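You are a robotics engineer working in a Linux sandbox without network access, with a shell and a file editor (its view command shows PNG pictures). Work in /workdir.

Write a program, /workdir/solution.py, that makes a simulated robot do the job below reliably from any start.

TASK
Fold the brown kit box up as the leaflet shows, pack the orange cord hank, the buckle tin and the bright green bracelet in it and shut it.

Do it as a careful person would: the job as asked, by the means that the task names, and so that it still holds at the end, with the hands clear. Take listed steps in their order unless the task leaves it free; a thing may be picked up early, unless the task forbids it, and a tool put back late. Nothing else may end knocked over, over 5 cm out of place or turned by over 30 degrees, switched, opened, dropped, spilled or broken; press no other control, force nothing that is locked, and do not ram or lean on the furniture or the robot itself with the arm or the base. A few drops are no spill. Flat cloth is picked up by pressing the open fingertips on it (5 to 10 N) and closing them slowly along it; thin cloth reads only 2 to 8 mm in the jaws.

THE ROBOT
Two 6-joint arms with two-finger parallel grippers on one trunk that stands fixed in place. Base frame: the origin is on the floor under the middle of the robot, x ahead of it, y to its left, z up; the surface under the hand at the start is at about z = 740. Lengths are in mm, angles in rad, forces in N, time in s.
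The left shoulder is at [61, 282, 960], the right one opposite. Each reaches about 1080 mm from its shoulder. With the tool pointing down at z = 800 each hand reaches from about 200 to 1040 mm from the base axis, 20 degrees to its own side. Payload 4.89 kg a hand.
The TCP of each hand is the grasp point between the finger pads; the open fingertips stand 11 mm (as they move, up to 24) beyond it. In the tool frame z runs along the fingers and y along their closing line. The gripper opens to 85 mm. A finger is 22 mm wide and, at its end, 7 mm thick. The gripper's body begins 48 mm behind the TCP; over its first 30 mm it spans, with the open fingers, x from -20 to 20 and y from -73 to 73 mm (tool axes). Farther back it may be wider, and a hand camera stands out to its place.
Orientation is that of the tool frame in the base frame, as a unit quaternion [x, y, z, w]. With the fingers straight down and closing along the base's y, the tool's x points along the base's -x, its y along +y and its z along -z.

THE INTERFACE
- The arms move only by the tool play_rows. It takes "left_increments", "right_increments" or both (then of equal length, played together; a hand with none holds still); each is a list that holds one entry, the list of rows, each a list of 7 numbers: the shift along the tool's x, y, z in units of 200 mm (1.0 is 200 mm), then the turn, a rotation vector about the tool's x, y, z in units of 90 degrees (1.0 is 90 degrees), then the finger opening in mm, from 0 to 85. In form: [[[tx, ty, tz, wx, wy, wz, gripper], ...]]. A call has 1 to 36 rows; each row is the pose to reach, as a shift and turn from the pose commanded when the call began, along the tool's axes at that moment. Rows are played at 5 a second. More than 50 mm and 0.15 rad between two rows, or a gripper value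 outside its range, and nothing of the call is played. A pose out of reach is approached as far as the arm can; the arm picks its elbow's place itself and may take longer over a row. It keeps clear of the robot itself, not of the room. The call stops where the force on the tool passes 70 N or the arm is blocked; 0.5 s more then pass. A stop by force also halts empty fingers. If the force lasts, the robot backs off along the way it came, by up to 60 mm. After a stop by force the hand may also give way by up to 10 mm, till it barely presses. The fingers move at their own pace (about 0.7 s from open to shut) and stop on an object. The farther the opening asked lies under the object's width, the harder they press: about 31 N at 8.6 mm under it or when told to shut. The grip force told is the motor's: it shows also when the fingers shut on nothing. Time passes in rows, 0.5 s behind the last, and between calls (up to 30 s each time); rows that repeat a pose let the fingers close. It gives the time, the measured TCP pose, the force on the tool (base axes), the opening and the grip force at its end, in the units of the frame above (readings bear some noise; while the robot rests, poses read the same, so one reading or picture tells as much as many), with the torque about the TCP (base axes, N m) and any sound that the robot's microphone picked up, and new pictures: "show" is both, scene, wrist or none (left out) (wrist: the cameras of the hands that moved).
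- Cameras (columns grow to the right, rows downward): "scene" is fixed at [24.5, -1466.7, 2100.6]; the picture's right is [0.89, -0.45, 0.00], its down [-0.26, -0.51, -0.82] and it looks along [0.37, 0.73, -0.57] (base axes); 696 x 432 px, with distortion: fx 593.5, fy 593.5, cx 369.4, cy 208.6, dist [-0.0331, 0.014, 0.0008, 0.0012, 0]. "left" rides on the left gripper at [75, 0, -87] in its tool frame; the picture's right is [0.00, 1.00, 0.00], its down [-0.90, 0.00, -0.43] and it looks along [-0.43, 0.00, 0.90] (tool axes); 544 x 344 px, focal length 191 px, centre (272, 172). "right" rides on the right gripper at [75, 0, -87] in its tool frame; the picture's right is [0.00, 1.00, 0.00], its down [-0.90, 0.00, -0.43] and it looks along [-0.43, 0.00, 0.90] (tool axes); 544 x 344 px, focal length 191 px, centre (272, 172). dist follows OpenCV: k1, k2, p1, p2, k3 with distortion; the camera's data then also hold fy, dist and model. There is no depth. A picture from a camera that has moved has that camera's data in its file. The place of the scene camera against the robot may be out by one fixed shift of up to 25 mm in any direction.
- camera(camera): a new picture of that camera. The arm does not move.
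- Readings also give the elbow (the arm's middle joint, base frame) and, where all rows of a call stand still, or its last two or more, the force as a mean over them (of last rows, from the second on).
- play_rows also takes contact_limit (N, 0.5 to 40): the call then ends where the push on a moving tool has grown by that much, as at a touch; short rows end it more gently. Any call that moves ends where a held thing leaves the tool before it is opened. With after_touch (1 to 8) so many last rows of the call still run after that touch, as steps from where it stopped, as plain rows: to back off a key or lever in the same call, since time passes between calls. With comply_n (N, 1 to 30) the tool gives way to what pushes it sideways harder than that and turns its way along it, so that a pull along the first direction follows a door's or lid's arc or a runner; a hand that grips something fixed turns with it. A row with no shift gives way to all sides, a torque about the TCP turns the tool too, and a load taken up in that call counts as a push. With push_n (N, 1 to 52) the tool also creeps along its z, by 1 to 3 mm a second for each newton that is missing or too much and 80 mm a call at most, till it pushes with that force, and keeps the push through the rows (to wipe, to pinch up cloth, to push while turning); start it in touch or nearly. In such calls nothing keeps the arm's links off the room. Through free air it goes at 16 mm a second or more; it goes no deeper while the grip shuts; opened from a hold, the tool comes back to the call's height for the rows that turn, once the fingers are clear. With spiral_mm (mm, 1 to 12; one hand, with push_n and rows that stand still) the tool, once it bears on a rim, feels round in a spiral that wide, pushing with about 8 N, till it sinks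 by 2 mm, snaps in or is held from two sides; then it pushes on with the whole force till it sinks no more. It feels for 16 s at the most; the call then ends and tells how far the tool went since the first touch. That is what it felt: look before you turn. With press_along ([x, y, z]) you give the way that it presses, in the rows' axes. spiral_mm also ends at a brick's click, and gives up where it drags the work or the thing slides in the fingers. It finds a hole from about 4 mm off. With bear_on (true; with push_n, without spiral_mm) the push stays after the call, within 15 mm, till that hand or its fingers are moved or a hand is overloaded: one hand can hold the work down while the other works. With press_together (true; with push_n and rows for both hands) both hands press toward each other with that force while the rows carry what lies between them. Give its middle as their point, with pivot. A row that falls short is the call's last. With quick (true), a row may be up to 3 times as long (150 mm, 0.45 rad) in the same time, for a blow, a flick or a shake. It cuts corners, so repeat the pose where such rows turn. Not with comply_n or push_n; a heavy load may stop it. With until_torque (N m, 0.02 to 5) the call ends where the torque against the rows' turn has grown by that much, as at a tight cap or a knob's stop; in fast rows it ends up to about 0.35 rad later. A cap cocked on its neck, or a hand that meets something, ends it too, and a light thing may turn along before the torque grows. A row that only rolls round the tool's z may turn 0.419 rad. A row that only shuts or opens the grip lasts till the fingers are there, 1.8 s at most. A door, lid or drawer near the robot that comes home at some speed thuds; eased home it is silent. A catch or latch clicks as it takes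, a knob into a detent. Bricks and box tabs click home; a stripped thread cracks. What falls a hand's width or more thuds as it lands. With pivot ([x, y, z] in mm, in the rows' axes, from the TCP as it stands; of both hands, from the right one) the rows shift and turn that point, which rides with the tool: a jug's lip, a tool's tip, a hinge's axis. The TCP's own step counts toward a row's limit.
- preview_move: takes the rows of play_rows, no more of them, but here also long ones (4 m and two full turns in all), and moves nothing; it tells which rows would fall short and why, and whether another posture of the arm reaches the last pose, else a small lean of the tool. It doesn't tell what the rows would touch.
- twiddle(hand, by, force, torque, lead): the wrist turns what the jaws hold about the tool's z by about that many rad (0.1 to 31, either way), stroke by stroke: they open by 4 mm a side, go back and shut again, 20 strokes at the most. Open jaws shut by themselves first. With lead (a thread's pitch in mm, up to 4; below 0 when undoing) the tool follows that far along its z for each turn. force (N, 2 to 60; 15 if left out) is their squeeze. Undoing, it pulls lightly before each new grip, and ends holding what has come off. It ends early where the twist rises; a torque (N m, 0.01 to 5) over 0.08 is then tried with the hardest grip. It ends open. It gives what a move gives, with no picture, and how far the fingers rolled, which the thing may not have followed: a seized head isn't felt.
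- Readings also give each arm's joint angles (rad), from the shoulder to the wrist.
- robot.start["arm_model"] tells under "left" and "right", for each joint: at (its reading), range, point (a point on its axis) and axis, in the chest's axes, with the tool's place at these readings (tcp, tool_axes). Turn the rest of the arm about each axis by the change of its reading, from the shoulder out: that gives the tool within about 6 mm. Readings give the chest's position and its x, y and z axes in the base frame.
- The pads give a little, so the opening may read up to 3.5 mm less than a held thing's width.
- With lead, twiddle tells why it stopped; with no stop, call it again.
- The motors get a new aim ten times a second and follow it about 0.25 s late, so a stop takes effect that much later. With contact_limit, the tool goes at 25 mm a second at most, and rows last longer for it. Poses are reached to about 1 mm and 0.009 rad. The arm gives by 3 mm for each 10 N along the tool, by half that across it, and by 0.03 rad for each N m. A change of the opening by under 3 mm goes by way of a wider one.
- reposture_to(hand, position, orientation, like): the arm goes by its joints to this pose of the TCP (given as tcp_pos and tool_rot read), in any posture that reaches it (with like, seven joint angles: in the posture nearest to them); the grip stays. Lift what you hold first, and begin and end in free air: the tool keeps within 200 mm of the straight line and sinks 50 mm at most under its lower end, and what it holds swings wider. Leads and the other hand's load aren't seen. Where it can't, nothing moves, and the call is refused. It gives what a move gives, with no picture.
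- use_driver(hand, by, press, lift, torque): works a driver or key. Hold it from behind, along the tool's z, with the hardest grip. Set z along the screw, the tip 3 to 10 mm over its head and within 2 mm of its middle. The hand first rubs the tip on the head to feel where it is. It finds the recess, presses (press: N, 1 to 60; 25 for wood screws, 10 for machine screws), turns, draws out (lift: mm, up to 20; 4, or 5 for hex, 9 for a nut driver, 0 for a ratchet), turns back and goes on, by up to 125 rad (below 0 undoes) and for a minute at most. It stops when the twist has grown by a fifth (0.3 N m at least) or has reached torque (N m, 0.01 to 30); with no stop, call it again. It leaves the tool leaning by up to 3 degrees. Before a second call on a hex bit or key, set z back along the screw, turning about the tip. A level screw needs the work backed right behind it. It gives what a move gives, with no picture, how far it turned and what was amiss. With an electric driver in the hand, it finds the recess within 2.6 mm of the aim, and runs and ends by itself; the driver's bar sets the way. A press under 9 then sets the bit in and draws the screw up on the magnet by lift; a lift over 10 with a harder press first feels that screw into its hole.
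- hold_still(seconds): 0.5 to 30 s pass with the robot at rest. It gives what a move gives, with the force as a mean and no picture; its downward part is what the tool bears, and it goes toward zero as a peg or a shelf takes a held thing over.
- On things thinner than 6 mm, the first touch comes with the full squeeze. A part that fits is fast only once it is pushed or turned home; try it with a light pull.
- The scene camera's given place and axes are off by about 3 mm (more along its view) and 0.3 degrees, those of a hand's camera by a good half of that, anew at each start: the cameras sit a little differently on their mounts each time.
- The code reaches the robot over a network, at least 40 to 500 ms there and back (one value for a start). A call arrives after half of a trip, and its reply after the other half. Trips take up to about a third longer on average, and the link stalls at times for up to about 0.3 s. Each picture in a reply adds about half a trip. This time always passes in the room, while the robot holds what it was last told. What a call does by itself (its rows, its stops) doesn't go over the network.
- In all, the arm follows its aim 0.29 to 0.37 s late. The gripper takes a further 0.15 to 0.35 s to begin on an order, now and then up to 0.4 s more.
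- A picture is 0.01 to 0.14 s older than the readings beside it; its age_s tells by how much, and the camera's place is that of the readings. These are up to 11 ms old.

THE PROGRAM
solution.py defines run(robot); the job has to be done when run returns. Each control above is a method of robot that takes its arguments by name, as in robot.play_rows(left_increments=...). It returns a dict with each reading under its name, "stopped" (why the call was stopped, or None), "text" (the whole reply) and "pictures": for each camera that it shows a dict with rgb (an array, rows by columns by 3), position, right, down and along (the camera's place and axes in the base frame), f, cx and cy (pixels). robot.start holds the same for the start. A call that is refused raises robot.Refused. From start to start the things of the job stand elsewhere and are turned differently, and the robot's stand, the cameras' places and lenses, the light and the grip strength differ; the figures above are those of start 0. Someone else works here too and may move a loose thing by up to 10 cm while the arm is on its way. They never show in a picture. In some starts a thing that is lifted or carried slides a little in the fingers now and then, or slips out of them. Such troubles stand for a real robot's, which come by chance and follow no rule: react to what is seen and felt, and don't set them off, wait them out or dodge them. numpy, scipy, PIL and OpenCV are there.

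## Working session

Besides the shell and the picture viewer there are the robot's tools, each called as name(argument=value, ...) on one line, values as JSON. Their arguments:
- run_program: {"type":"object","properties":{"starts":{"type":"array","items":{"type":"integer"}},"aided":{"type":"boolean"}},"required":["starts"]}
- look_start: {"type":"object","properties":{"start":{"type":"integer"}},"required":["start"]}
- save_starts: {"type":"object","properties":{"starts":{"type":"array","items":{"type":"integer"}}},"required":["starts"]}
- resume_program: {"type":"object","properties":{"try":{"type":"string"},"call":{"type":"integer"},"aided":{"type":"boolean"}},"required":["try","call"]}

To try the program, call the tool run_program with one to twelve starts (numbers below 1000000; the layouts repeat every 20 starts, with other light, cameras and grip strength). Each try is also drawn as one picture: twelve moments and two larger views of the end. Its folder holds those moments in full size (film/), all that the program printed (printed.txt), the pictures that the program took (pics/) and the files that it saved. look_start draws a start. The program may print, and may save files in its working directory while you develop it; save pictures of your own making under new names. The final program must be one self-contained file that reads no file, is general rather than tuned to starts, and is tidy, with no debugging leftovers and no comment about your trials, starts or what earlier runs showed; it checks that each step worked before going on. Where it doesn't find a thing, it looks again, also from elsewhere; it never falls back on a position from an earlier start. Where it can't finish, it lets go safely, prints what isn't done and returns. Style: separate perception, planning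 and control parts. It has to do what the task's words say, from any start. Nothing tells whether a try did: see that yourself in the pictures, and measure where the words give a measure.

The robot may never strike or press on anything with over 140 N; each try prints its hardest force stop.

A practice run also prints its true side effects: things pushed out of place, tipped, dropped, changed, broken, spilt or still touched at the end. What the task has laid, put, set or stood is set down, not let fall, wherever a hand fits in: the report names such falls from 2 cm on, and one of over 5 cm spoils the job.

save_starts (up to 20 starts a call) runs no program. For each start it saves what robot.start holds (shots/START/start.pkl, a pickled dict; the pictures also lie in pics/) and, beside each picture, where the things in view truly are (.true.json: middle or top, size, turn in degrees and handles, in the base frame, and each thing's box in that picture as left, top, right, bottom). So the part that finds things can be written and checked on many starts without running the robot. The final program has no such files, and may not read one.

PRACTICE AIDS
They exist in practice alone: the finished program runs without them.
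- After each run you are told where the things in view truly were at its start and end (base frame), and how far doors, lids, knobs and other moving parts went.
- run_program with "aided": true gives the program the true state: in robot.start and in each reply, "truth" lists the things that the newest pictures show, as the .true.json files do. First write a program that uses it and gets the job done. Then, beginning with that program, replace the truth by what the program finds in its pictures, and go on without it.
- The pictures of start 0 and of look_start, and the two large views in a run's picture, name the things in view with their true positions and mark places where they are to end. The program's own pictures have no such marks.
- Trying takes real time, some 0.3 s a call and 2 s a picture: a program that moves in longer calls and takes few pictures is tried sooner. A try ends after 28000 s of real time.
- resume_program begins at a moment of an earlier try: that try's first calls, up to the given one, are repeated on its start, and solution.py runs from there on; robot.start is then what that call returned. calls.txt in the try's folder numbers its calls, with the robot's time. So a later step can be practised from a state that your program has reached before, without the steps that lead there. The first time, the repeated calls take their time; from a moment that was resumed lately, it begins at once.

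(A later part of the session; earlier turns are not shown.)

```bash
cd /workdir; cat dev/common.py; echo ------------; cat dev/e14.py
```

```text
def truebox(arms, cam):
    arms.look(cam); b = DBG.T['box']; 
    yaw = b['yaw']
    if 'lid' in DBG.now and 'front wall' in DBG.now and abs(DBG.now['lid']['now'])<2 and abs(DBG.now['front wall']['now'])<2:
        d = np.array(DBG.now['lid']['centre']) - DBG.now['front wall']['centre']; yaw = np.degrees(np.arctan2(d[1], d[0])) - 90
    return Box(b['centre'], yaw + 90, TABLE)

def pressing(pose, newtons):
    return pose.moved(-UP * GIVE * newtons)

def holder(box, hand, u, v, z=CARD, lean=28):
    R = box.tool(90 if hand == box.front else 270, -lean)
    return Pose.at_tip(box.point(u, v, z) - HALF_X * R[:, 0] * -1 + 0, R) 

def hold(arms, box, hand, u, v, newtons=40):
    p = holder(box, hand, u, v)
    arms.travel({hand: p.moved(UP * 15)}, TABLE + 110)
    arms.move(hand, p.moved(UP * 3), pressing(p, newtons), step=4, rest=2)
    arms.bear({hand: UP * newtons})
    DBG.rep(arms, 'hold', box)

def park(box, hand):
    s = 1 if hand == 'left' else -1
    return Pose([620, 330 * s, 980], tool_axes(180))

def drag(arms, box, target):
    def spots(b): return {b.front: holder(b, b.front, 0, -100, lean=15), b.back: holder(b, b.back, 0, 230, lean=15)}
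    s = spots(box)
    arms.travel({h: p.moved(UP * 15) for h, p in s.items()}, TABLE + 110)
    arms.play({h: [p.moved(UP * 3), pressing(p, 20)] for h, p in s.items()}, step=4, rest=2); DBG.rep(arms, 'press', box)
    n = 16
    steps = [spots(Box(box.origin + (target.origin - box.origin) * i / n, box.heading + wrap(target.heading - box.heading) * i / n, TABLE)) for i in range(1, n + 1)]
    arms.play({h: [pressing(q[h], 20) for q in steps] for h in s}, rest=2); DBG.rep(arms, 'dragged', target)
    arms.play({h: [steps[-1][h].moved(UP * 10), steps[-1][h].moved(UP * 150)] for h in s}, step=20)

def lift(arms, hand, c, to=58, push=15.0, below=0.7):
    edge = c.point(c.length, 0, CARD / 2 + below)
    arms.travel({hand: c.finger(edge + c.out * 9 + UP * 12)}, TABLE + 110)
    arms.move(hand, c.finger(edge + c.out * 7), c.finger(edge + c.out * 4), step=4)
    DBG.rep(arms, 'table', c.box)
    bite = push * 0.4
    for _ in range(3):
        arms.move(hand, c.finger(edge - c.out * bite), step=3, rest=3)
        f = arms.force(hand) @ c.out; DBG.rep(arms, 'bite %.1f' % bite, c.box)
        if abs(f - push) < 2.5: break
        bite += np.clip((push - f) * 0.4, -3, 3)
    arms.move(hand, *[c.finger(c.point(c.length - bite, a, CARD / 2) - UP * below) for a in np.linspace(0, to, 11)[1:]], show='wrist')
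    DBG.rep(arms, 'lifted', c.box); DBG.ang()
    arms.move(hand, c.finger(c.point(c.length + 12, to, 0)), c.finger(c.point(c.length + 12, 25, 0)), step=10, show='wrist'); DBG.ang('free')

def overfold(arms, hand, c, start, to, height):
    low = c.point(c.length, start, CARD / 2)
    drop = c.length * sind(72) + CARD / 2 - height
    path = [c.finger(c.point(c.length + 8, 0, -3))]
    for a in np.linspace(start, 72, 5):
        p = c.point(c.length, a, CARD / 2) - UP * drop; p[2] = max(p[2], c.box.origin[2] + 4)
        path.append(c.finger(p))
    for a in np.linspace(90, to, 5):
        r = (height - CARD / 2 + CARD / 2 * cosd(a)) / sind(a)
        path.append(c.finger(c.point(min(r, c.length - 9), a, CARD / 2)))
    arms.move(hand, *path, step=8, rest=2, show='wrist'); DBG.rep(arms, 'over', c.box); DBG.ang()
    arms.move(hand, path[-1].moved(c.out * 20 + UP * 12), c.finger(c.point(25, 0, -height - 12)), c.finger(c.point(25, 0, -90)), step=15, show='wrist'); DBG.ang('free')

def ear(arms, hand, box, su, sv, to=128, side=84):
    R = box.tool(90 * sv)
    z = 24; lean_out = (z + 8) / np.tan(np.radians(side))
    hinge = box.point(su * (86.5 + lean_out), sv * 73.3, z)
    def at(a, r=38):
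        d = box.way(-su * sind(a), sv * cosd(a)); n = box.way(su * cosd(a), sv * sind(a))
        off = CARD / 2 + HALF_X * abs(n @ R[:, 0]) + 9 * abs(n @ R[:, 1])
        return Pose.at_tip(hinge + d * r + n * off, R)
    arms.travel({hand: at(-55)}, TABLE + 75)
    arms.move(hand, *[at(a) for a in np.linspace(-45, to, 14)], rest=2, show='wrist'); DBG.rep(arms, 'ear', box); DBG.ang()
    arms.move(hand, *[at(a) for a in np.linspace(to, 45, 5)], at(45).moved(UP * 60), show='wrist'); DBG.ang('free')

def resync(arms, hand):
    m=arms.measured(hand); F=arms.force(hand)
    if np.linalg.norm(F)>5:
        arms.move(hand, m.moved(UP*30).gripping(0), step=10); arms.aim[hand]=arms.measured(hand).gripping(0)
def reach_of(opening):
    s = sind(-5.4) + opening / 2 / 57.15
    return TIP - 57.15 * (cosd(5.4) - np.sqrt(1 - s * s))
def pinch(box, outer, inner):
    outer, inner = np.array(outer, float), np.array(inner, float)
    d = inner - outer; s = float(np.linalg.norm(d)); lam = np.degrees(np.arctan2(d[1], d[0]))
    R = box.tool(180, 0, lam)
    mid = box.point(0, *(outer + inner) / 2)
    return Pose(mid - reach_of(s) * R[:, 2], R, s)
def inner_point(phi, r):
    a2=min(phi,90)
    h = np.array([-76.5 + 6.8 * sind(a2), 48.5 + 6.8 * cosd(a2)])
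    return h + r * np.array([sind(phi), cosd(phi)]) + 1.5 * np.array([-cosd(phi), sind(phi)])
def overfold2(arms, hand, c, start, to, radius, dwell=10):
    path = [c.finger(c.point(c.length + 8, 0, -3))]
    drop = c.length * sind(72) - 0.62 * radius
    for a in np.linspace(start, 72, 5):
        p = c.point(c.length, a, CARD / 2) - UP * drop; p[2] = max(p[2], c.box.origin[2] + 4)
        path.append(c.finger(p))
    path.append(c.finger(c.point(0.65 * radius, 90, CARD / 2)))
    path += [c.finger(c.point(np.interp(a, [90, 130], [0.65 * radius, radius]), a, CARD / 2)) for a in np.linspace(105, to, 7)]
    arms.move(hand, *path, step=8, rest=dwell, show='wrist'); DBG.rep(arms, 'over', c.box); DBG.ang()
    arms.move(hand, *[c.finger(c.point(radius, a, CARD / 2)) for a in np.linspace(to, 110, 4)], c.finger(c.point(radius, 70, CARD)), c.finger(c.point(radius, 70, CARD) + UP * 60), step=15, show='wrist'); DBG.ang('free')
def hold2(arms, box, hand, u, v, newtons, lean=35, height=110):
    p = holder(box, hand, u, v, lean=lean)
    arms.travel({hand: p.moved(UP * 15)}, TABLE + height)
    arms.move(hand, p.moved(UP * 3), pressing(p, newtons), step=4, rest=2); arms.bear({hand: UP * newtons})
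def front_roll(arms, box):
    F,L=box.front,box.back
    def see(tag):
        DBG.rep(arms,tag,box); DBG.quiet or arms.look(L); DBG.ang()
    c = Crease(box, (0, -76.5), 270, 98.5)
    edge = c.point(c.length, 0, CARD / 2 + 0.7)
    arms.travel({F: c.finger(edge + c.out * 9 + UP * 12)}, TABLE + 110)
    arms.move(F, c.finger(edge + c.out * 7), c.finger(edge + c.out * 4), step=4)
    bite=3.6
    arms.move(F, c.finger(edge - c.out * bite), step=3, rest=3); DBG.rep(arms,'bite',box)
    path=[c.finger(c.point(c.length - bite, a, CARD / 2) - UP * 0.7) for a in np.linspace(0, 40, 9)[1:]]
    path+=[c.finger(box.point(0,v,z)) for v,z in ((-135,64),(-110,66),(-80,66))]
    arms.move(F,*path,step=12,rest=2); see('lifted')
    arms.move(F,c.finger(box.point(0,-175,66)),step=25)
    up=inner_point(70,30)+[-3,0]; lo=np.array([-82,27.])
    a=pinch(box,lo+[-110,-12],up+[-110,-12])
    arms.travel({F:a},TABLE+60)
    arms.move(F,pinch(box,lo+[-50,-10],up+[-50,-10]),pinch(box,lo+[-20,-4],up+[-20,-4]),pinch(box,lo,up),step=10,insist=True); see('c')
    for phi,r,z,v in ((90,32,24,-81),(120,33,20,-80),(150,33,18,-79),(180,33,15,-78)):
        st=arms.move(F,pinch(box,[v,z],inner_point(phi,r)),step=4,turn=0.06,rest=2,insist=True); see('phi %d'%phi)
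        if st or np.linalg.norm(arms.force(F))>30: break
    else:
        arms.move(F,arms.aim[F].gripping(0),rest=3,insist=True); see('squeeze'); print(arms.last['text'][:200])
        arms.move(F,arms.aim[F].gripping(25),rest=3,insist=True); see('open')
    arms.move(F,arms.aim[F].moved(UP*80),insist=True); see('off')
def overfold3(arms, hand, c, start, to, radius, dwell=0.0):
    path = [c.finger(c.point(c.length + 8, 0, -3))] if start < 45 else []
    if start < 45:
        drop = c.length * sind(72) - 0.62 * radius
        for a in np.linspace(start, 72, 5):
            p = c.point(c.length, a, CARD / 2) - UP * drop; p[2] = max(p[2], c.box.origin[2] + 4)
            path.append(c.finger(p))
    else:
        arms.travel({hand: c.finger(c.point(radius + 6, 40, CARD / 2))}, TABLE + 70)
    path.append(c.finger(c.point(0.65 * radius, 90, CARD / 2)))
    path += [c.finger(c.point(np.interp(a, [90, 130], [0.65 * radius, radius]), a, CARD / 2)) for a in np.linspace(105, to, 7)]
    arms.move(hand, *path, step=8, rest=1)
    for _ in range(3):
        e = path[-1].p - arms.measured(hand).p
        if abs(e[2]) < 0.7: break
        arms.move(hand, arms.aim[hand].moved(1.2 * e), rest=1)
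    if dwell: arms.robot.hold_still(seconds=dwell); DBG.n += 1
    DBG.rep(arms, 'over', c.box); DBG.quiet or arms.look(hand); DBG.ang()
    arms.move(hand, *[c.finger(c.point(radius, a, CARD / 2)) for a in np.linspace(to, 110, 4)], c.finger(c.point(radius+5, 45, CARD)), c.finger(c.point(radius+5, 45, CARD) + UP * 60), step=15, show='wrist'); DBG.ang('free')

def ear2(arms, hand, box, su, sv, gap=12, wide=62):
    R = box.tool(90 * sv)
    def inner(u, v, z, opening=wide):
        """pose with the inner finger's pad face at |u|"""
        return Pose(box.point(su * (u + opening / 2), sv * v, z + reach_of(opening)), R, opening)
    def at(a, r, z):
        off = CARD / 2 + HALF_X * abs(sind(a)) + 5.5 * abs(cosd(a))
        return inner(87 - r * sind(a) + off * cosd(a) + 5.5, 73.3 + r * cosd(a) + off * sind(a), z)
    arms.travel({hand: at(-55, 40, 14)}, TABLE + 75)
    sweep = [at(a, np.interp(a, [30, 130], [40, 34]), np.interp(a, [45, 110], [14, 30])) for a in np.linspace(-45, 120, 12)]
    sweep.append(inner(52, 48, 30))
    st = arms.move(hand, *sweep, step=10, contact_limit=12, insist=True, show='wrist'); DBG.rep(arms, 'ear', box); DBG.ang()
    arms.move(hand, *[inner(np.interp(o, [gap, 35, wide], [88 - gap, 56, 52]), 48, 26, o) for o in (50, 35, 22, gap)], step=4, rest=5, insist=True, show='wrist'); DBG.rep(arms, 'squeezed', box); DBG.ang()
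    arms.move(hand, inner(60, 48, 26, 40), inner(60, 48, 26, 40), inner(56, 56, 40, 40), inner(56, 64, 75, 40), step=8, insist=True, show='wrist'); DBG.ang('free')

def pinch2(box, upper, s, lam):
    upper = np.array(upper, float)
    return pinch(box, upper - s * np.array([cosd(lam), sind(lam)]), upper)
def ear2(arms, hand, box, su, sv, gap=14, wide=62, dwell=3):
    R = box.tool(90 * sv)
    def inner(u, v, z, opening=wide):
        return Pose(box.point(su * (u + opening / 2), sv * v, z + reach_of(opening)), R, opening)
    def at(a, r, z, sway):
        off = CARD / 2 + HALF_X * abs(sind(a)) + 7 * abs(cosd(a))
        return Pose.at_tip(box.point(su * (87 - r * sind(a) + off * cosd(a)), sv * (73.3 + r * cosd(a) + off * sind(a)), z), box.tool(90 * sv, 0, -su * sv * sway))
    sw = 15 if su > 0 else 22
    arms.travel({hand: at(-55, 38, 12, sw)}, TABLE + 75)
    sweep = [at(a, np.interp(a, [-45, 20], [38, 40]), np.interp(a, [40, 100], [12, 24]), np.interp(a, [40, 85], [sw, 0])) for a in np.linspace(-45, 85, 10)]
    st = arms.move(hand, *sweep, step=10, contact_limit=12, insist=True, show='wrist'); DBG.rep(arms, 'ear', box); DBG.ang()
    if st: 
        arms.move(hand, arms.aim[hand].moved(UP*70)); return
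    arms.move(hand, inner(48, 89, 24, 20), inner(48, 89, 24, 40), inner(48, 89, 24), inner(48, 89, 24), inner(48, 89, 24), inner(50, 70, 30), inner(52, 48, 30), step=10, insist=True)
    arms.move(hand, *[inner(np.interp(o, [gap, 35, wide], [87.5 - gap, 56, 52]), 48, 26, o) for o in (50, 35, 22, gap)], step=4, rest=5*dwell, insist=True, show='wrist'); DBG.rep(arms, 'squeezed', box); DBG.ang()
    arms.move(hand, arms.aim[hand].moved(UP*30), arms.aim[hand].moved(UP*70), step=12, insist=True, show='wrist'); DBG.ang('free')

def bite_edge(arms, hand, c, push, below=0.7):
    edge = c.point(c.length, 0, CARD / 2 + below)
    arms.travel({hand: c.finger(edge + c.out * 9 + UP * 12)}, TABLE + 110)
    arms.move(hand, c.finger(edge + c.out * 7), c.finger(edge + c.out * 4), step=4)
    bite = push * 0.4
    for _ in range(3):
        arms.move(hand, c.finger(edge - c.out * bite), step=3, rest=3)
        f = arms.force(hand) @ c.out; DBG.rep(arms, 'bite %.1f' % bite, c.box)
        if abs(f - push) < 2.5: break
        bite += np.clip((push - f) * 0.4, -3, 3)
    return bite

def front_roll(arms, box):
    F,L=box.front,box.back
    def see(tag):
        DBG.rep(arms,tag,box); DBG.quiet or arms.look(L); DBG.ang()
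    c = Crease(box, (0, -76.5), 270, 98.5)
    bite = bite_edge(arms, F, c, 10)
    path=[c.finger(c.point(c.length - bite, a, CARD / 2) - UP * 0.7) for a in np.linspace(0, 50, 9)[1:]]
    path+=[c.finger(box.point(0,v,z)) for v,z in ((-115,78),(-82,80))]
    arms.move(F,*path,step=12,rest=2); see('lifted')
    arms.move(F,c.finger(box.point(0,-185,80)),step=25); see('free')
    arms.travel({F:pinch2(box,(-185,46),30,45)},TABLE+60)
    arms.move(F,pinch2(box,(-135,54),30,45),pinch2(box,(-102,70),45,45),pinch2(box,(-82,78),52,45),step=10,insist=True); see('up')
    arms.move(F,pinch2(box,inner_point(30,26),52,45),pinch2(box,inner_point(60,28),52,45),step=8,insist=True); see('60')
    for phi,r,z,v in ((90,32,24,-80),(120,33,20,-79),(150,33,18,-79),(180,33,15,-78)):
        st=arms.move(F,pinch(box,[v,z],inner_point(phi,r)),step=4,turn=0.06,rest=2,insist=True); see('phi %d'%phi)
        if st or np.linalg.norm(arms.force(F))>30: break
    else:
        arms.move(F,arms.aim[F].gripping(0),rest=3,insist=True); see('squeeze'); print(arms.last['text'][:200])
        arms.move(F,arms.aim[F].gripping(25),rest=3,insist=True); see('open')
    arms.move(F,arms.aim[F].moved(UP*80),insist=True); see('off')
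def roll_in(arms, box):
    F,L=box.front,box.back
    def see(tag):
        DBG.rep(arms,tag,box); DBG.quiet or arms.look(L); DBG.ang()
    up=np.array([-45,62.5]); lo=np.array([-82,27.])
    arms.travel({F:pinch(box,lo+[-110,-12],up+[-110,-12])},TABLE+100)
    path=[pinch(box,lo+d,up+d) for d in ([-50,-10],[-20,-4],[0,0])]
    arms.move(F,*path,step=10,insist=True)
    path=[pinch(box,[v,z],inner_point(phi,r)) for phi,r,z,v in ((90,32,24,-80),(120,33,20,-79),(150,33,16,-79))]
    arms.move(F,*path,step=4,turn=0.06,rest=2,insist=True); see('150')
    for s,z in ((22,15),(16,18),(10,21),(0,24)):
        arms.move(F,pinch(box,[-78-max(0,10-s)*0,z],[-78+max(s,10),z]).gripping(s),step=1.5,rest=1,insist=True); see('s%d'%s)
    arms.move(F,arms.aim[F].moved(-UP*6),step=1.5,rest=1,insist=True); see('down')
    arms.move(F,arms.aim[F].gripping(30),rest=3,insist=True); see('open')
    arms.move(F,arms.aim[F].moved(UP*80),insist=True); see('off')
def front_lift(arms, box):
    F,L=box.front,box.back
    c = Crease(box, (0, -76.5), 270, 98.5)
    bite = bite_edge(arms, F, c, 10)
    path=[c.finger(c.point(c.length - bite, a, CARD / 2) - UP * 0.7) for a in np.linspace(0, 55, 9)[1:]]
    path+=[c.finger(box.point(0,v,z)) for v,z in ((-110,80),(-78,78))]
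    arms.move(F,*path,step=12,rest=12); DBG.rep(arms,'lifted',box); DBG.quiet or arms.look(L); DBG.ang()
< truncated lines 241-273 >
...s.move(F,*path,step=4,turn=0.06,rest=2,insist=True); see('low'); print('width',arms.width(F))
    for s,z in ((24,11.5),(18,13),(12,15),(0,18),(0,22),(0,26)):
        arms.move(F,pinch(box,[-78,z],[-78+max(s,10),z]).gripping(s),step=1.0,rest=1,insist=True); see('s%d'%s)
        if arms.width(F)<11: break
    arms.move(F,arms.aim[F].gripping(16),rest=2,insist=True); see('loose')
    arms.move(F,arms.aim[F].gripping(30),rest=3,insist=True); see('open')
    arms.move(F,arms.aim[F].moved(UP*80),insist=True); see('off')

def lid_point(box, bw, lid, r, off=1.5):
    t = bw + lid
    return box.point(0, 76.5 + 47.2 * cosd(bw) + r * cosd(t) + off * sind(t), 1.5 + 47.2 * sind(bw) + r * sind(t) - off * cosd(t))
def close_lid(arms, box):
    F,L=box.front,box.back
    def see(tag):
        DBG.rep(arms,tag,box); arms.look(F); DBG.ang()
    R=box.tool(90,-45)
    p=Pose.at_tip(box.point(0,-72,50.5)+HALF_X*R[:,0],R)
    arms.travel({F:p.moved(UP*15)},TABLE+110)
    arms.move(F,p.moved(UP*3),pressing(p,25),step=4,rest=2); arms.bear({F:UP*25}); see('seat')
    R=box.tool(90,-50)
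    p=Pose.at_tip(box.point(0,-79,20)-HALF_X*R[:,0],R)
    arms.move(F,arms.aim[F].moved(UP*20),p.moved(UP*50+box.way(0,-25)),p.moved(box.way(0,-10)),step=15)
    arms.move(F,p,step=3,rest=1); see('stop')
    c=Crease(box,(0,76.5),90,191.6)
    R2=box.tool(90,-35)
    p2=Pose.at_tip(box.point(0,-76,50.5)+HALF_X*R2[:,0],R2)
    arms.move(F,p.moved(box.way(0,-10)),p.moved(UP*50+box.way(0,-25)),p2.moved(UP*15),step=15)
    arms.move(F,p2.moved(UP*3),pressing(p2,20),step=4,rest=2); arms.bear({F:UP*20}); see('hold')
    bite=bite_edge(arms,L,c,7)
    arms.move(L,*[c.finger(c.point(c.length-bite,a,CARD/2)-UP*0.7) for a in np.linspace(0,55,10)[1:]],step=15,rest=5); see('lift')
    arms.move(L,*[c.finger(c.point(c.length+8,a,CARD/2)) for a in (45,30,10)],step=25); see('free')
    a0=22
    path=[c.finger(c.point(c.length+12,a0,CARD/2)-UP*30)]
    path+=[c.finger(c.point(186,a,CARD/2)-UP*30) for a in np.linspace(a0,80,7)]
    path+=[c.finger(lid_point(box,bw,20,115)) for bw in (80,90)]
    arms.move(L,*path,step=15,rest=2); see('upright')
    for lid in (35,48,56,64,72,78,84,90):
        st=arms.move(L,c.finger(lid_point(box,90,lid,116+lid/30)),step=10,contact_limit=10,rest=2); see('lid %d'%lid)
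        if st: break
        if lid==64:
            arms.move(F,p2.moved(UP*3),p2.moved(UP*10+box.way(0,-20)),p.moved(UP*20+box.way(0,-15)),p.moved(box.way(0,-5)),p,step=10,rest=1); see('stop')
    arms.move(L,arms.aim[L].moved(-UP*4),step=2,rest=30); see('press')
    arms.move(L,arms.aim[L].moved(UP*7),step=3,rest=2); see('ease')
    arms.move(L,arms.aim[L].moved(UP*100),step=10,rest=2); see('off')
    arms.move(F,arms.aim[F].moved(box.way(0,-30)),arms.aim[F].moved(UP*120+box.way(0,-90)),step=15,rest=10); see('free')
    arms.robot.hold_still(seconds=20); see('later')

def close_lid(arms, box):
    F,L=box.front,box.back
    def see(tag, cam=None):
        DBG.rep(arms,tag,box); arms.look(cam or F); DBG.ang()
    p=Pose.at_tip(box.point(0,-71,50.5),box.tool(270))
    arms.travel({F:p.moved(UP*15)},TABLE+110)
    arms.move(F,p.moved(UP*3),pressing(p,30),step=3,rest=2); see('seat')
    c=Crease(box,(0,76.5),90,191.6)
    R2=box.tool(90,-35)
    p2=Pose.at_tip(box.point(0,-75,50)+HALF_X*R2[:,0],R2)
    arms.travel({F:p2.moved(UP*15)},TABLE+90)
    arms.move(F,p2.moved(UP*3),pressing(p2,30),step=4,rest=2); see('hold')
    bite=bite_edge(arms,L,c,7)
    arms.move(L,*[c.finger(c.point(c.length-np.interp(a,[0,30,85],[bite,3.5,3.5]),a,CARD/2)-UP*0.7) for a in np.linspace(0,85,14)[1:]],step=15,rest=12); see('lift')
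    arms.move(L,*[c.finger(c.point(c.length+r,a,CARD/2)) for a,r in ((70,0),(55,10),(35,20),(18,20))],step=25); see('free')
    path=[c.finger(box.point(0,250,60))]
    path+=[c.finger(c.point(186,a,CARD/2)-UP*35) for a in np.linspace(35,80,6)]
    path+=[c.finger(lid_point(box,bw,20,112)) for bw in (80,90)]
    arms.move(L,*path,step=15,rest=2); see('upright')
    for lid in (35,48,56,64,72,78,84,90):
        st=arms.move(L,c.finger(lid_point(box,90,lid,114+lid/30)),step=10,contact_limit=10,rest=2); see('lid %d'%lid)
        if st: break
        if lid==56:
            p=Pose.at_tip(box.point(0,-79,20)-HALF_X*R2[:,0],R2)
            arms.move(F,p2.moved(UP*3),p2.moved(UP*8+box.way(0,-45)),p.moved(box.way(0,-15)),p.moved(box.way(0,-2)),step=10,rest=1); see('stop')
    arms.move(L,arms.aim[L].moved(-UP*4),step=2,rest=30); see('press')
    arms.move(L,arms.aim[L].moved(UP*7),step=3,rest=2); see('ease')
    arms.move(L,arms.aim[L].moved(UP*100),step=10,rest=2); see('off')
    arms.move(F,arms.aim[F].moved(box.way(0,-30)),arms.aim[F].moved(UP*120+box.way(0,-90)),step=15,rest=10); see('free')
    arms.robot.hold_still(seconds=20); see('later')

def catch_edge(arms, hand, c, push, below=1.5, clear=9):
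    """bite and lift the first 12 degrees; verified by force"""
    for attempt in range(3):
        edge = c.point(c.length, 0, CARD / 2 + below)
        arms.travel({hand: c.finger(edge + c.out * clear + UP * 12)}, TABLE + (110 if attempt == 0 else 15))
        bite = push * 0.36
        arms.move(hand, c.finger(edge + c.out * (clear - 2)), c.finger(edge + c.out * 3), c.finger(edge - c.out * bite), step=3, rest=3)
        for _ in range(3):
            f = arms.force(hand) @ c.out; print('   bite %.1f' % bite, c.box.axes.T @ arms.force(hand), c.box.local(arms.measured(hand).tip))
            if f > push - 2: break
            bite += min((push - f) * 0.4, 3)
            arms.move(hand, c.finger(edge - c.out * bite), step=3, rest=3)
        a = np.degrees(np.arcsin(10 / c.length))
        arms.move(hand, *[c.finger(c.point(c.length - bite, x, CARD / 2) - UP * below) for x in (a / 2, a)], step=2, rest=3)
        print('   caught', c.box.axes.T @ arms.force(hand))
        if arms.force(hand) @ c.out > 3: return bite, a
    raise Setback('edge')
def lift(arms, hand, c, to=58, push=15.0, below=1.5):
    bite, a0 = catch_edge(arms, hand, c, push, max(below, 1.5))
    arms.move(hand, *[c.finger(c.point(c.length - bite, a, CARD / 2) - UP * max(below, 1.5)) for a in np.linspace(a0, to, 9)[1:]])
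    arms.move(hand, c.finger(c.point(c.length + 12, to, 0)), c.finger(c.point(c.length + 12, 25, 0)), step=10)
def front_lift(arms, box):
    F,L=box.front,box.back
    c = Crease(box, (0, -76.5), 270, 98.5)
    bite, a0 = catch_edge(arms, F, c, 14)
    path=[c.finger(c.point(c.length - bite, a, CARD / 2) - UP * 1.5) for a in np.linspace(a0, 55, 9)[1:]]
    path+=[c.finger(box.point(0,v,z)) for v,z in ((-110,80),(-78,78))]
    arms.move(F,*path,step=12,rest=12); DBG.rep(arms,'lifted',box); DBG.quiet or arms.look(L); DBG.ang()
    arms.move(F,c.finger(box.point(0,-185,80)),step=25)
def on_lid(lid, r):
    t = 90 + lid
    return np.array([76.5 + r * cosd(t) + 1.5 * sind(t), 48.7 + r * sind(t) - 1.5 * cosd(t)])
def close_lid(arms, box):
    F,L=box.front,box.back
    def see(tag, cam=None):
        DBG.rep(arms,tag,box); arms.look(cam or F); DBG.ang()
    p=Pose.at_tip(box.point(0,-71,50.5),box.tool(270))
    arms.travel({F:p.moved(UP*15)},TABLE+110)
    arms.move(F,p.moved(UP*3),pressing(p,30),step=3,rest=2)
    c=Crease(box,(0,76.5),90,191.6)
    R2=box.tool(90,-35)
    p2=Pose.at_tip(box.point(0,-75,50)+HALF_X*R2[:,0],R2)
    arms.travel({F:p2.moved(UP*15)},TABLE+90)
    arms.move(F,p2.moved(UP*3),pressing(p2,30),step=4,rest=2); see('hold')
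    box=truebox(arms,F)
    c=Crease(box,(0,123.7),90,144.4)
    bite,a0=catch_edge(arms,L,c,11,clear=36)
    arms.move(L,*[c.finger(c.point(c.length-bite,a,CARD/2)-UP*1.0) for a in np.linspace(a0,58,10)[1:]],step=15,rest=15)
    arms.move(L,*[c.finger(c.point(c.length+r,a,CARD/2),k) for a,r,k in ((54,6,0),(42,20,5),(28,35,15),(15,22,20))],step=25); see('dropped')
    path=[]
    for bw in (-10,0,15,30,45):
        lean=np.interp(bw,[0,45],[20,15])
        path.append(c.finger(lid_point(box,bw,35,143)-18*box.way(0,sind(lean),cosd(lean)),lean))
    arms.move(L,*path,step=12); see('half')
    arms.move(L,*[c.finger(lid_point(box,bw,38,r),15) for bw,r in ((55,122),(70,115),(88,105))],step=12,rest=15); see('wall up')
    def upper(v,z,s,lam): return pinch(box,[v,z],[v+s*cosd(lam),z-s*sind(lam)])
    arms.move(L,*[c.finger(box.point(0,v,z),15) for v,z in ((80,145),(150,130),(215,120))],step=25)
    st=arms.move(L,upper(200,110,20,15),upper(165,92,60,45),turn=0.1); see('free')
    arms.move(L,upper(115,92,66,52),upper(85,93,70,56),pinch(box,on_lid(30,50),[92,32]),pinch(box,on_lid(40,50),[78.5,28]),step=10,turn=0.08,rest=2,insist=True); see('upright')
    arms.move(L,pinch(box,on_lid(48,52),[78.5,28]),step=4,turn=0.05,rest=2,insist=True); see('48')
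    R=box.tool(90,-10)
    def pusher(v,z): return Pose.at_tip(box.point(0,v,z)-HALF_X*R[:,0],R)
    arms.move(F,p2.moved(UP*6),p2.moved(UP*10+box.way(0,-35)),pusher(-100,66),step=10,rest=1); see('away')
    arms.move(L,pinch(box,on_lid(66,58),[78.5,36]),step=4,turn=0.05,rest=2,insist=True); see('66')
    arms.move(F,pusher(-84,66),pusher(-73,59),pusher(-63,56),step=2,rest=2); see('tuck')
    for lid in (72,78,82):
        arms.move(L,pinch(box,on_lid(lid,60),[78.5,36]),step=2,turn=0.03,rest=2,insist=True); see('lid %d'%lid)
    arms.move(F,pusher(-95,58),step=5,rest=1); see('out')
    arms.move(F,pusher(-95,95),pusher(-40,95),pusher(-40,78),step=12)
    arms.move(F,pusher(-40,52),step=2,rest=15); see('press')
    arms.move(L,arms.aim[L].moved(box.way(0,60,80)),step=10,insist=True); see('back off')
    arms.move(F,pusher(-40,65),pusher(-120,140),step=6,rest=10); see('free'); see('free L',L)
    arms.robot.hold_still(seconds=30); see('later'); see('later', 'scene')
def rim_hold(arms, box):
    R2=box.tool(90,-35)
    p2=Pose.at_tip(box.point(0,-75,50)+HALF_X*R2[:,0],R2)
    arms.travel({box.front:p2.moved(UP*15)},TABLE+110)
    arms.move(box.front,p2.moved(UP*3),pressing(p2,30),step=4,rest=2)
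    return p2
def raise_back(arms, box):
    F,L=box.front,box.back
    def see(tag, cam=None):
        DBG.rep(arms,tag,box); arms.look(cam or F); DBG.ang()
    rim_hold(arms,box)
    box=truebox(arms,F)
    def grasp(bw, opening, out=0):
        R=box.tool(180,0,45*bw/90)
        hinge=lid_point(box,bw,0,142.9,0)
        return Pose(hinge-(13+out+reach_of(opening))*R[:,2],R,opening)
    arms.travel({L:grasp(0,56,40)},TABLE+110)
    arms.move(L,grasp(0,56),step=10)
    arms.move(L,grasp(0,30),grasp(0,0),rest=3,insist=True)
    arms.move(L,*[grasp(a,0) for a in np.linspace(0,90,17)[1:]],step=12,rest=15,insist=True); see('raised')
    arms.move(L,*[grasp(a,0) for a in np.linspace(90,45,7)[1:]],step=15,insist=True)
    arms.move(L,grasp(45,40),grasp(45,40),grasp(45,40),grasp(45,40,60),step=15,insist=True); see('let go')
    c=Crease(box,(0,76.5),90,191.6)
    arms.move(L,c.finger(box.point(0,280,200)),c.finger(box.point(0,262,75),15))
    arms.move(L,c.finger(box.point(0,232,70),32),*[c.finger(c.point(168,a,CARD/2),np.interp(a,[55,88],[35,15])) for a in np.linspace(30,88,8)],step=12); see('pushed')
    arms.move(L,*[c.finger(lid_point(box,90,a,115),15) for a in (15,30,46)],step=12,rest=15); see('bent')
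    arms.move(L,*[c.finger(box.point(0,v,z),15) for v,z in ((70,160),(150,150),(235,130),(235,230))],step=25); see('free')
    return box
def close_lid(arms, box):
    F,L=box.front,box.back
    def see(tag, cam=None):
        DBG.rep(arms,tag,box); arms.look(cam or F); DBG.ang()
    p2=rim_hold(arms,box)
    box=truebox(arms,F)
    def upper(v,z,s,lam): return pinch(box,[v,z],[v+s*cosd(lam),z-s*sind(lam)])
    st=arms.move(L,upper(245,230,60,0),upper(240,110,60,15),upper(195,72,62,38),turn=0.1); see('behind')
    arms.move(L,upper(150,78,64,48),upper(115,88,66,52),upper(85,93,70,56),step=10,turn=0.08,rest=2,insist=True); see('mid')
    arms.move(L,pinch(box,on_lid(25,50),[90,32]),pinch(box,on_lid(40,50),[78.5,28]),pinch(box,on_lid(51,53),[78.5,29]),step=7,turn=0.06,rest=2,insist=True); see('upright')
    R=box.tool(90,-10)
    def pusher(v,z,lean=10):
        R=box.tool(270,lean); return Pose.at_tip(box.point(0,v,z)+HALF_X*R[:,0],R)
    def stop(v,z,lean=35):
        R=box.tool(90,-lean); return Pose.at_tip(box.point(0,v,z)-HALF_X*R[:,0],R)
    arms.move(F,p2.moved(UP*4),stop(-92,70),stop(-98,55),stop(-95,34),step=14); arms.move(F,stop(-78,32),step=4,rest=1); see('stop')
    def strad(lid,r=68,v=76.5): return pinch(box,on_lid(lid,r),[v,38])
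    arms.move(L,strad(58,60,77.5),strad(68),step=4,turn=0.05,rest=2,insist=True); see('66')
    arms.move(F,stop(-81,45,25),stop(-83,66,15),stop(-72,62,15),stop(-60,58,15),step=3,rest=2); see('tuck')
    for lid in (73,78,82):
        arms.move(L,strad(lid),step=2,turn=0.03,rest=2,insist=True); see('lid %d'%lid)
    arms.move(F,stop(-95,62,20),step=5,rest=1); see('out')
    arms.move(F,stop(-95,105,20),stop(-28,105,20),stop(-28,88,20),step=12)
    arms.move(F,stop(-28,56,20),step=2,rest=25); see('press')
    arms.move(L,arms.aim[L].moved(box.way(0,60,80)),step=10,insist=True); see('back off')
    arms.move(F,stop(-28,75,20),stop(-120,140,28),step=6,rest=10); see('free'); see('free L',L)
    arms.robot.hold_still(seconds=30); see('later'); see('later', 'scene')
def seat(arms, box):
    F=box.front
    p=Pose.at_tip(box.point(0,-71,50.5),box.tool(270))
    arms.travel({F:p.moved(UP*15)},TABLE+110)
    arms.move(F,p.moved(UP*3),pressing(p,30),step=3,rest=2)
------------
def run(robot):
    arms = Arms(robot); DBG.seen(robot.start, 0)
    b = DBG.T['box']; box = Box(b['centre'], b['yaw'] + 90, TABLE)
    DBG.quiet=True
    for _ in range(3):
        drag(arms, box, Box([678, 0], 90 * box.flip, TABLE))
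        box = truebox(arms, box.front); pass
        if abs(box.origin[0]-678)<8 and abs(wrap(box.heading-90*box.flip))<3: break
    F, L = box.front, box.back
    arms.travel({L: park(box, L)}, TABLE + 110)
    hold2(arms, box, F, 0, -28, 40)
    for su in (-1, 1):
        lift(arms, L, Crease(box, (su * 86.5, 30), 90 - 90 * su, 47), below=3 if su<0 else 0.7)
        overfold3(arms, L, Crease(box, (su * 86.5, 40), 90 - 90 * su, 47), 28, 152, 36, 6)
    box=truebox(arms,F); pass
    for su in (1, -1): ear2(arms, L, box, su, 1)
    arms.travel({F: park(box, F)}, TABLE + 110)
    hold2(arms, box, L, 0, 40, 45)
    box=truebox(arms,L); pass
    for su in (1, -1): ear2(arms, F, box, su, -1)
    DBG.quiet=False; front_lift(arms, box); arms.look(L); DBG.ang('rest'); DBG.quiet=True
    roll_in(arms, box)
    box=truebox(arms,L); DBG.ang('locked')
    if DBG.now['front wall']['now']<80: return
    seat(arms,box)
    arms.travel({L: park(box, L)}, TABLE + 130)
    hold2(arms, box, F, 0, 155, 40, lean=33, height=130)
    for su in (-1, 1):
        lift(arms, L, Crease(box, (su * 82, 205), 90 - 90 * su, 39), below=3 if su<0 else 0.7)
        overfold3(arms, L, Crease(box, (su * 82, 220), 90 - 90 * su, 39), 28, 160, 30, 6)
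    c=Crease(box,(0,266.6),90,39.4)
    lift(arms,L,c); overfold3(arms,L,c,28,105,30,6)
    DBG.quiet=False; print('RAISE')
    box=raise_back(arms,box)
    close_lid(arms,box)
```

```bash
cd /workdir; cat dev/dbg.py dev/kin.py dev/tmpl.py; cat dev/mk.sh dev/outs.sh dev/o.sh 2>/dev/null; ls runs | tail -5; ls runs/035_start4 | head; ls runs/035_start4/pics | wc -l
```

```text
np.set_printoptions(precision=1, suppress=True, linewidth=200)
class DBG:
    T = {}; n = 0; now = {}; quiet = False
    @staticmethod
    def after(arms, chunk):
        o = arms.last; DBG.n += 1
        head = ' '.join(l for l in o['text'].split('clock:')[0].strip().split('\n') if 'joints allow' not in l)
        tail = [l for l in o['text'].split('\n') if 'sound' in l or 'heard' in l or 'click' in l]
        if head or tail or o['stopped']: print('   >>', DBG.n, head[:200], tail, (o['stopped'] or '')[:66 if 'held thing' in (o['stopped'] or '') else 300])
        DBG.seen(o, 0)
    @staticmethod
    def seen(o, k=1):
        DBG.n += k
        if o.get('truth'):
            DBG.now = {t['name'].replace('brown kit box ', '').replace('brown kit box', 'box'): t for t in o['truth']}
            DBG.T.update(DBG.now)
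    @staticmethod
    def rep(arms, tag, box=None):
        if DBG.quiet: return
        s = ''
        for h in HANDS:
            m = arms.measured(h); F = arms.force(h); e = m.p - arms.aim[h].p; t = m.tip
            if box is not None: t, F, e = box.local(t), box.axes.T @ F, box.axes.T @ e
            s += f' | {h[0]} tip{t} e{e} F{F} w{arms.width(h)}'
        print(f'#{DBG.n} {tag} t{arms.last["clock"]}' + s)
    @staticmethod
    def ang(tag=''):
        if DBG.quiet and tag != 'locked': return
        sh = lambda k: ''.join(w[0] for w in k.split()) if len(k.split()) > 1 else k
        print(f'#{DBG.n} {tag}', ' '.join(f"{sh(k)}={t['now']:.0f}" for k, t in sorted(DBG.now.items()) if 'now' in t and abs(t['now']) > 2), *[f"{t['centre']} y{t['yaw']} t{t['tilt']}" for k, t in DBG.now.items() if k == 'box'])
import numpy as np,pickle
from scipy.spatial.transform import Rotation as Rot
M=pickle.load(open('/workdir/shots/0/start.pkl','rb'))['arm_model']
IDX=[0,1,3,4,5,6]
def fk(h,q):
    m=M[h]; R=np.eye(3); t=np.zeros(3); P=[];A=[]
    for i in IDX:
        p=R@np.array(m['point'][i])+t; a=R@np.array(m['axis'][i]); a/=np.linalg.norm(a); P.append(p);A.append(a)
        Q=Rot.from_rotvec(a*(q[i]-m['at'][i])).as_matrix(); R=Q@R; t=Q@(t-p)+p
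    o=np.array([0,0,960.])
    return R@np.array(m['tcp'])+t+o,R@np.array(m['tool_axes']).T,np.array(P)+o,np.array(A)
def ik(h,p,R,q=None):
    q=np.array(M[h]['at'] if q is None else q,float); rg=np.array(M[h]['range'])
    for it in range(200):
        p0,R0,P,A=fk(h,q); e=np.r_[(p-p0)/300,Rot.from_matrix(R@R0.T).as_rotvec()]
        if np.linalg.norm(e)<1e-4: return q,True
        J=np.vstack([np.cross(A,p0-P).T/300,A.T]); d=J.T@np.linalg.solve(J@J.T+1e-3*np.eye(6),e)
        d*=min(1,0.2/np.abs(d).max()); q[IDX]+=d; q=np.clip(q,rg[:,0],rg[:,1])
    return q,False
def frame(z,x):
    z=np.array(z,float); z/=np.linalg.norm(z); x=np.array(x,float); x=x-z*(x@z); x/=np.linalg.norm(x); return np.column_stack([x,np.cross(z,x),z])
if __name__=='__main__':
    np.set_printoptions(precision=2,suppress=True)
    for lean,az in ((0,0),(15,0),(30,0),(20,180),(35,180),(45,180),(35,-90),(50,-90),(20,90),(35,90)):
        top=np.array([np.sin(np.radians(lean))*np.cos(np.radians(az)),np.sin(np.radians(lean))*np.sin(np.radians(az)),np.cos(np.radians(lean))])
        R=frame(-top,[-1,0,0]); s=''
        for y in (-300,-200,-100,0,100,200):
            q=None
            for x in range(500,1250,10):
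                q,ok=ik('right',np.array([x,y,745.])+24*top,R,q)
                if not ok or q[3]<0.25: break
            s+=' y%d:%d'%(y,x-10)
        print('lean',lean,'az',az,s)
import json,pickle,numpy as np,cv2
S=3; us=np.arange(-150,150,1/S); vs=np.arange(-195,320,1/S)
V,U=np.meshgrid(vs,us)
stack=[]
for s in range(20):
    d=pickle.load(open(f'shots/{s}/start.pkl','rb'))
    T={}
    for c in ('scene','left','right'):
        for t in json.load(open(f'shots/{s}/pics/000_{c}.true.json'))['things']: T[t['name']]=t
    c=np.array(T['brown kit box']['centre'])
    if 'brown kit box lid flap' not in T: continue
    v=np.array(T['brown kit box lid flap']['centre'])-c; a=np.arctan2(v[1],v[0])-np.pi/2
    for cam in ('left','right'):
        p=d['pictures'][cam]
        for sg in (1,-1):
            P=np.stack([c[0]+np.cos(a)*U*sg-np.sin(a)*V,c[1]+np.sin(a)*U*sg+np.cos(a)*V,U*0+742.8],-1)-p['position']
            z=P@p['along']; x=p['cx']+p['f']*(P@p['right'])/z; y=p['cy']+p['f']*(P@p['down'])/z
            im=cv2.remap(p['rgb'],x.astype('f4')-.5,y.astype('f4')-.5,cv2.INTER_CUBIC).astype('f4')
            im[im.max(-1)<75]=np.nan
            im[(y>200)]=np.nan
            stack.append(im.astype('f2'))
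out=np.zeros(U.shape+(3,),'f4')
for i in range(0,U.shape[0],50): out[i:i+50]=np.nanmedian(np.array([s[i:i+50] for s in stack],'f4'),0)
im=np.nan_to_num(out)[:,:,::-1].astype('u1').copy()
for v in range(-180,320,20): cv2.line(im,(int((v+195)*S),0),(int((v+195)*S),12),(255,255,255)); cv2.putText(im,str(v),(int((v+195)*S)-12,26),0,.4,(255,255,255))
for u in range(-140,150,20): cv2.line(im,(0,int((u+150)*S)),(12,int((u+150)*S)),(255,255,255)); cv2.putText(im,str(u),(14,int((u+150)*S)+4),0,.4,(255,255,255))
cv2.imwrite('tmp/a.png',im)
m=(out[...,0]-out[...,2])>0
cs,_=cv2.findContours(m.astype('u1'),cv2.RETR_EXTERNAL,cv2.CHAIN_APPROX_NONE); cc=max(cs,key=len)
print([(round(float(us[q[1]]),1),round(float(vs[q[0]]),1)) for q in cv2.approxPolyDP(cc,2.0,True)[:,0] if us[q[1]]>-1])
#!/bin/bash
cd /workdir/dev; cat "$@" > ../solution.py; python3 -m py_compile ../solution.py; date
#!/bin/bash
cd /workdir; date; n=$(ls runs | tail -1 | cut -c1-3)
for d in runs/${n}_*; do echo $d; cut -c1-200 $d/printed.txt | grep -v settled | sed 's/lbe=[0-9]* //; s/rbe=[0-9]* //; s/lfe=[0-9]* //; s/rfe=[0-9]* //; s/ w0.[0-9]//g; s/ e\[[^]]*\]//g; s/  */ /g'; done
#!/bin/bash
/workdir/dev/outs.sh | sed -n "/$1/,\$p" | sed 's/llw=9[345] //; s/rlw=9[345] //; s/ls=9[01] //; s/rs=9[01] //; s/fw=\(89\|9[01]\) //; s/iw=8[6-9] //; s/wt=9[0-2] //'
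031_start4
032_start4
033_start4
034_start4
035_start4
calls.txt
film
film.png
pics
printed.txt
solution.py
66
```

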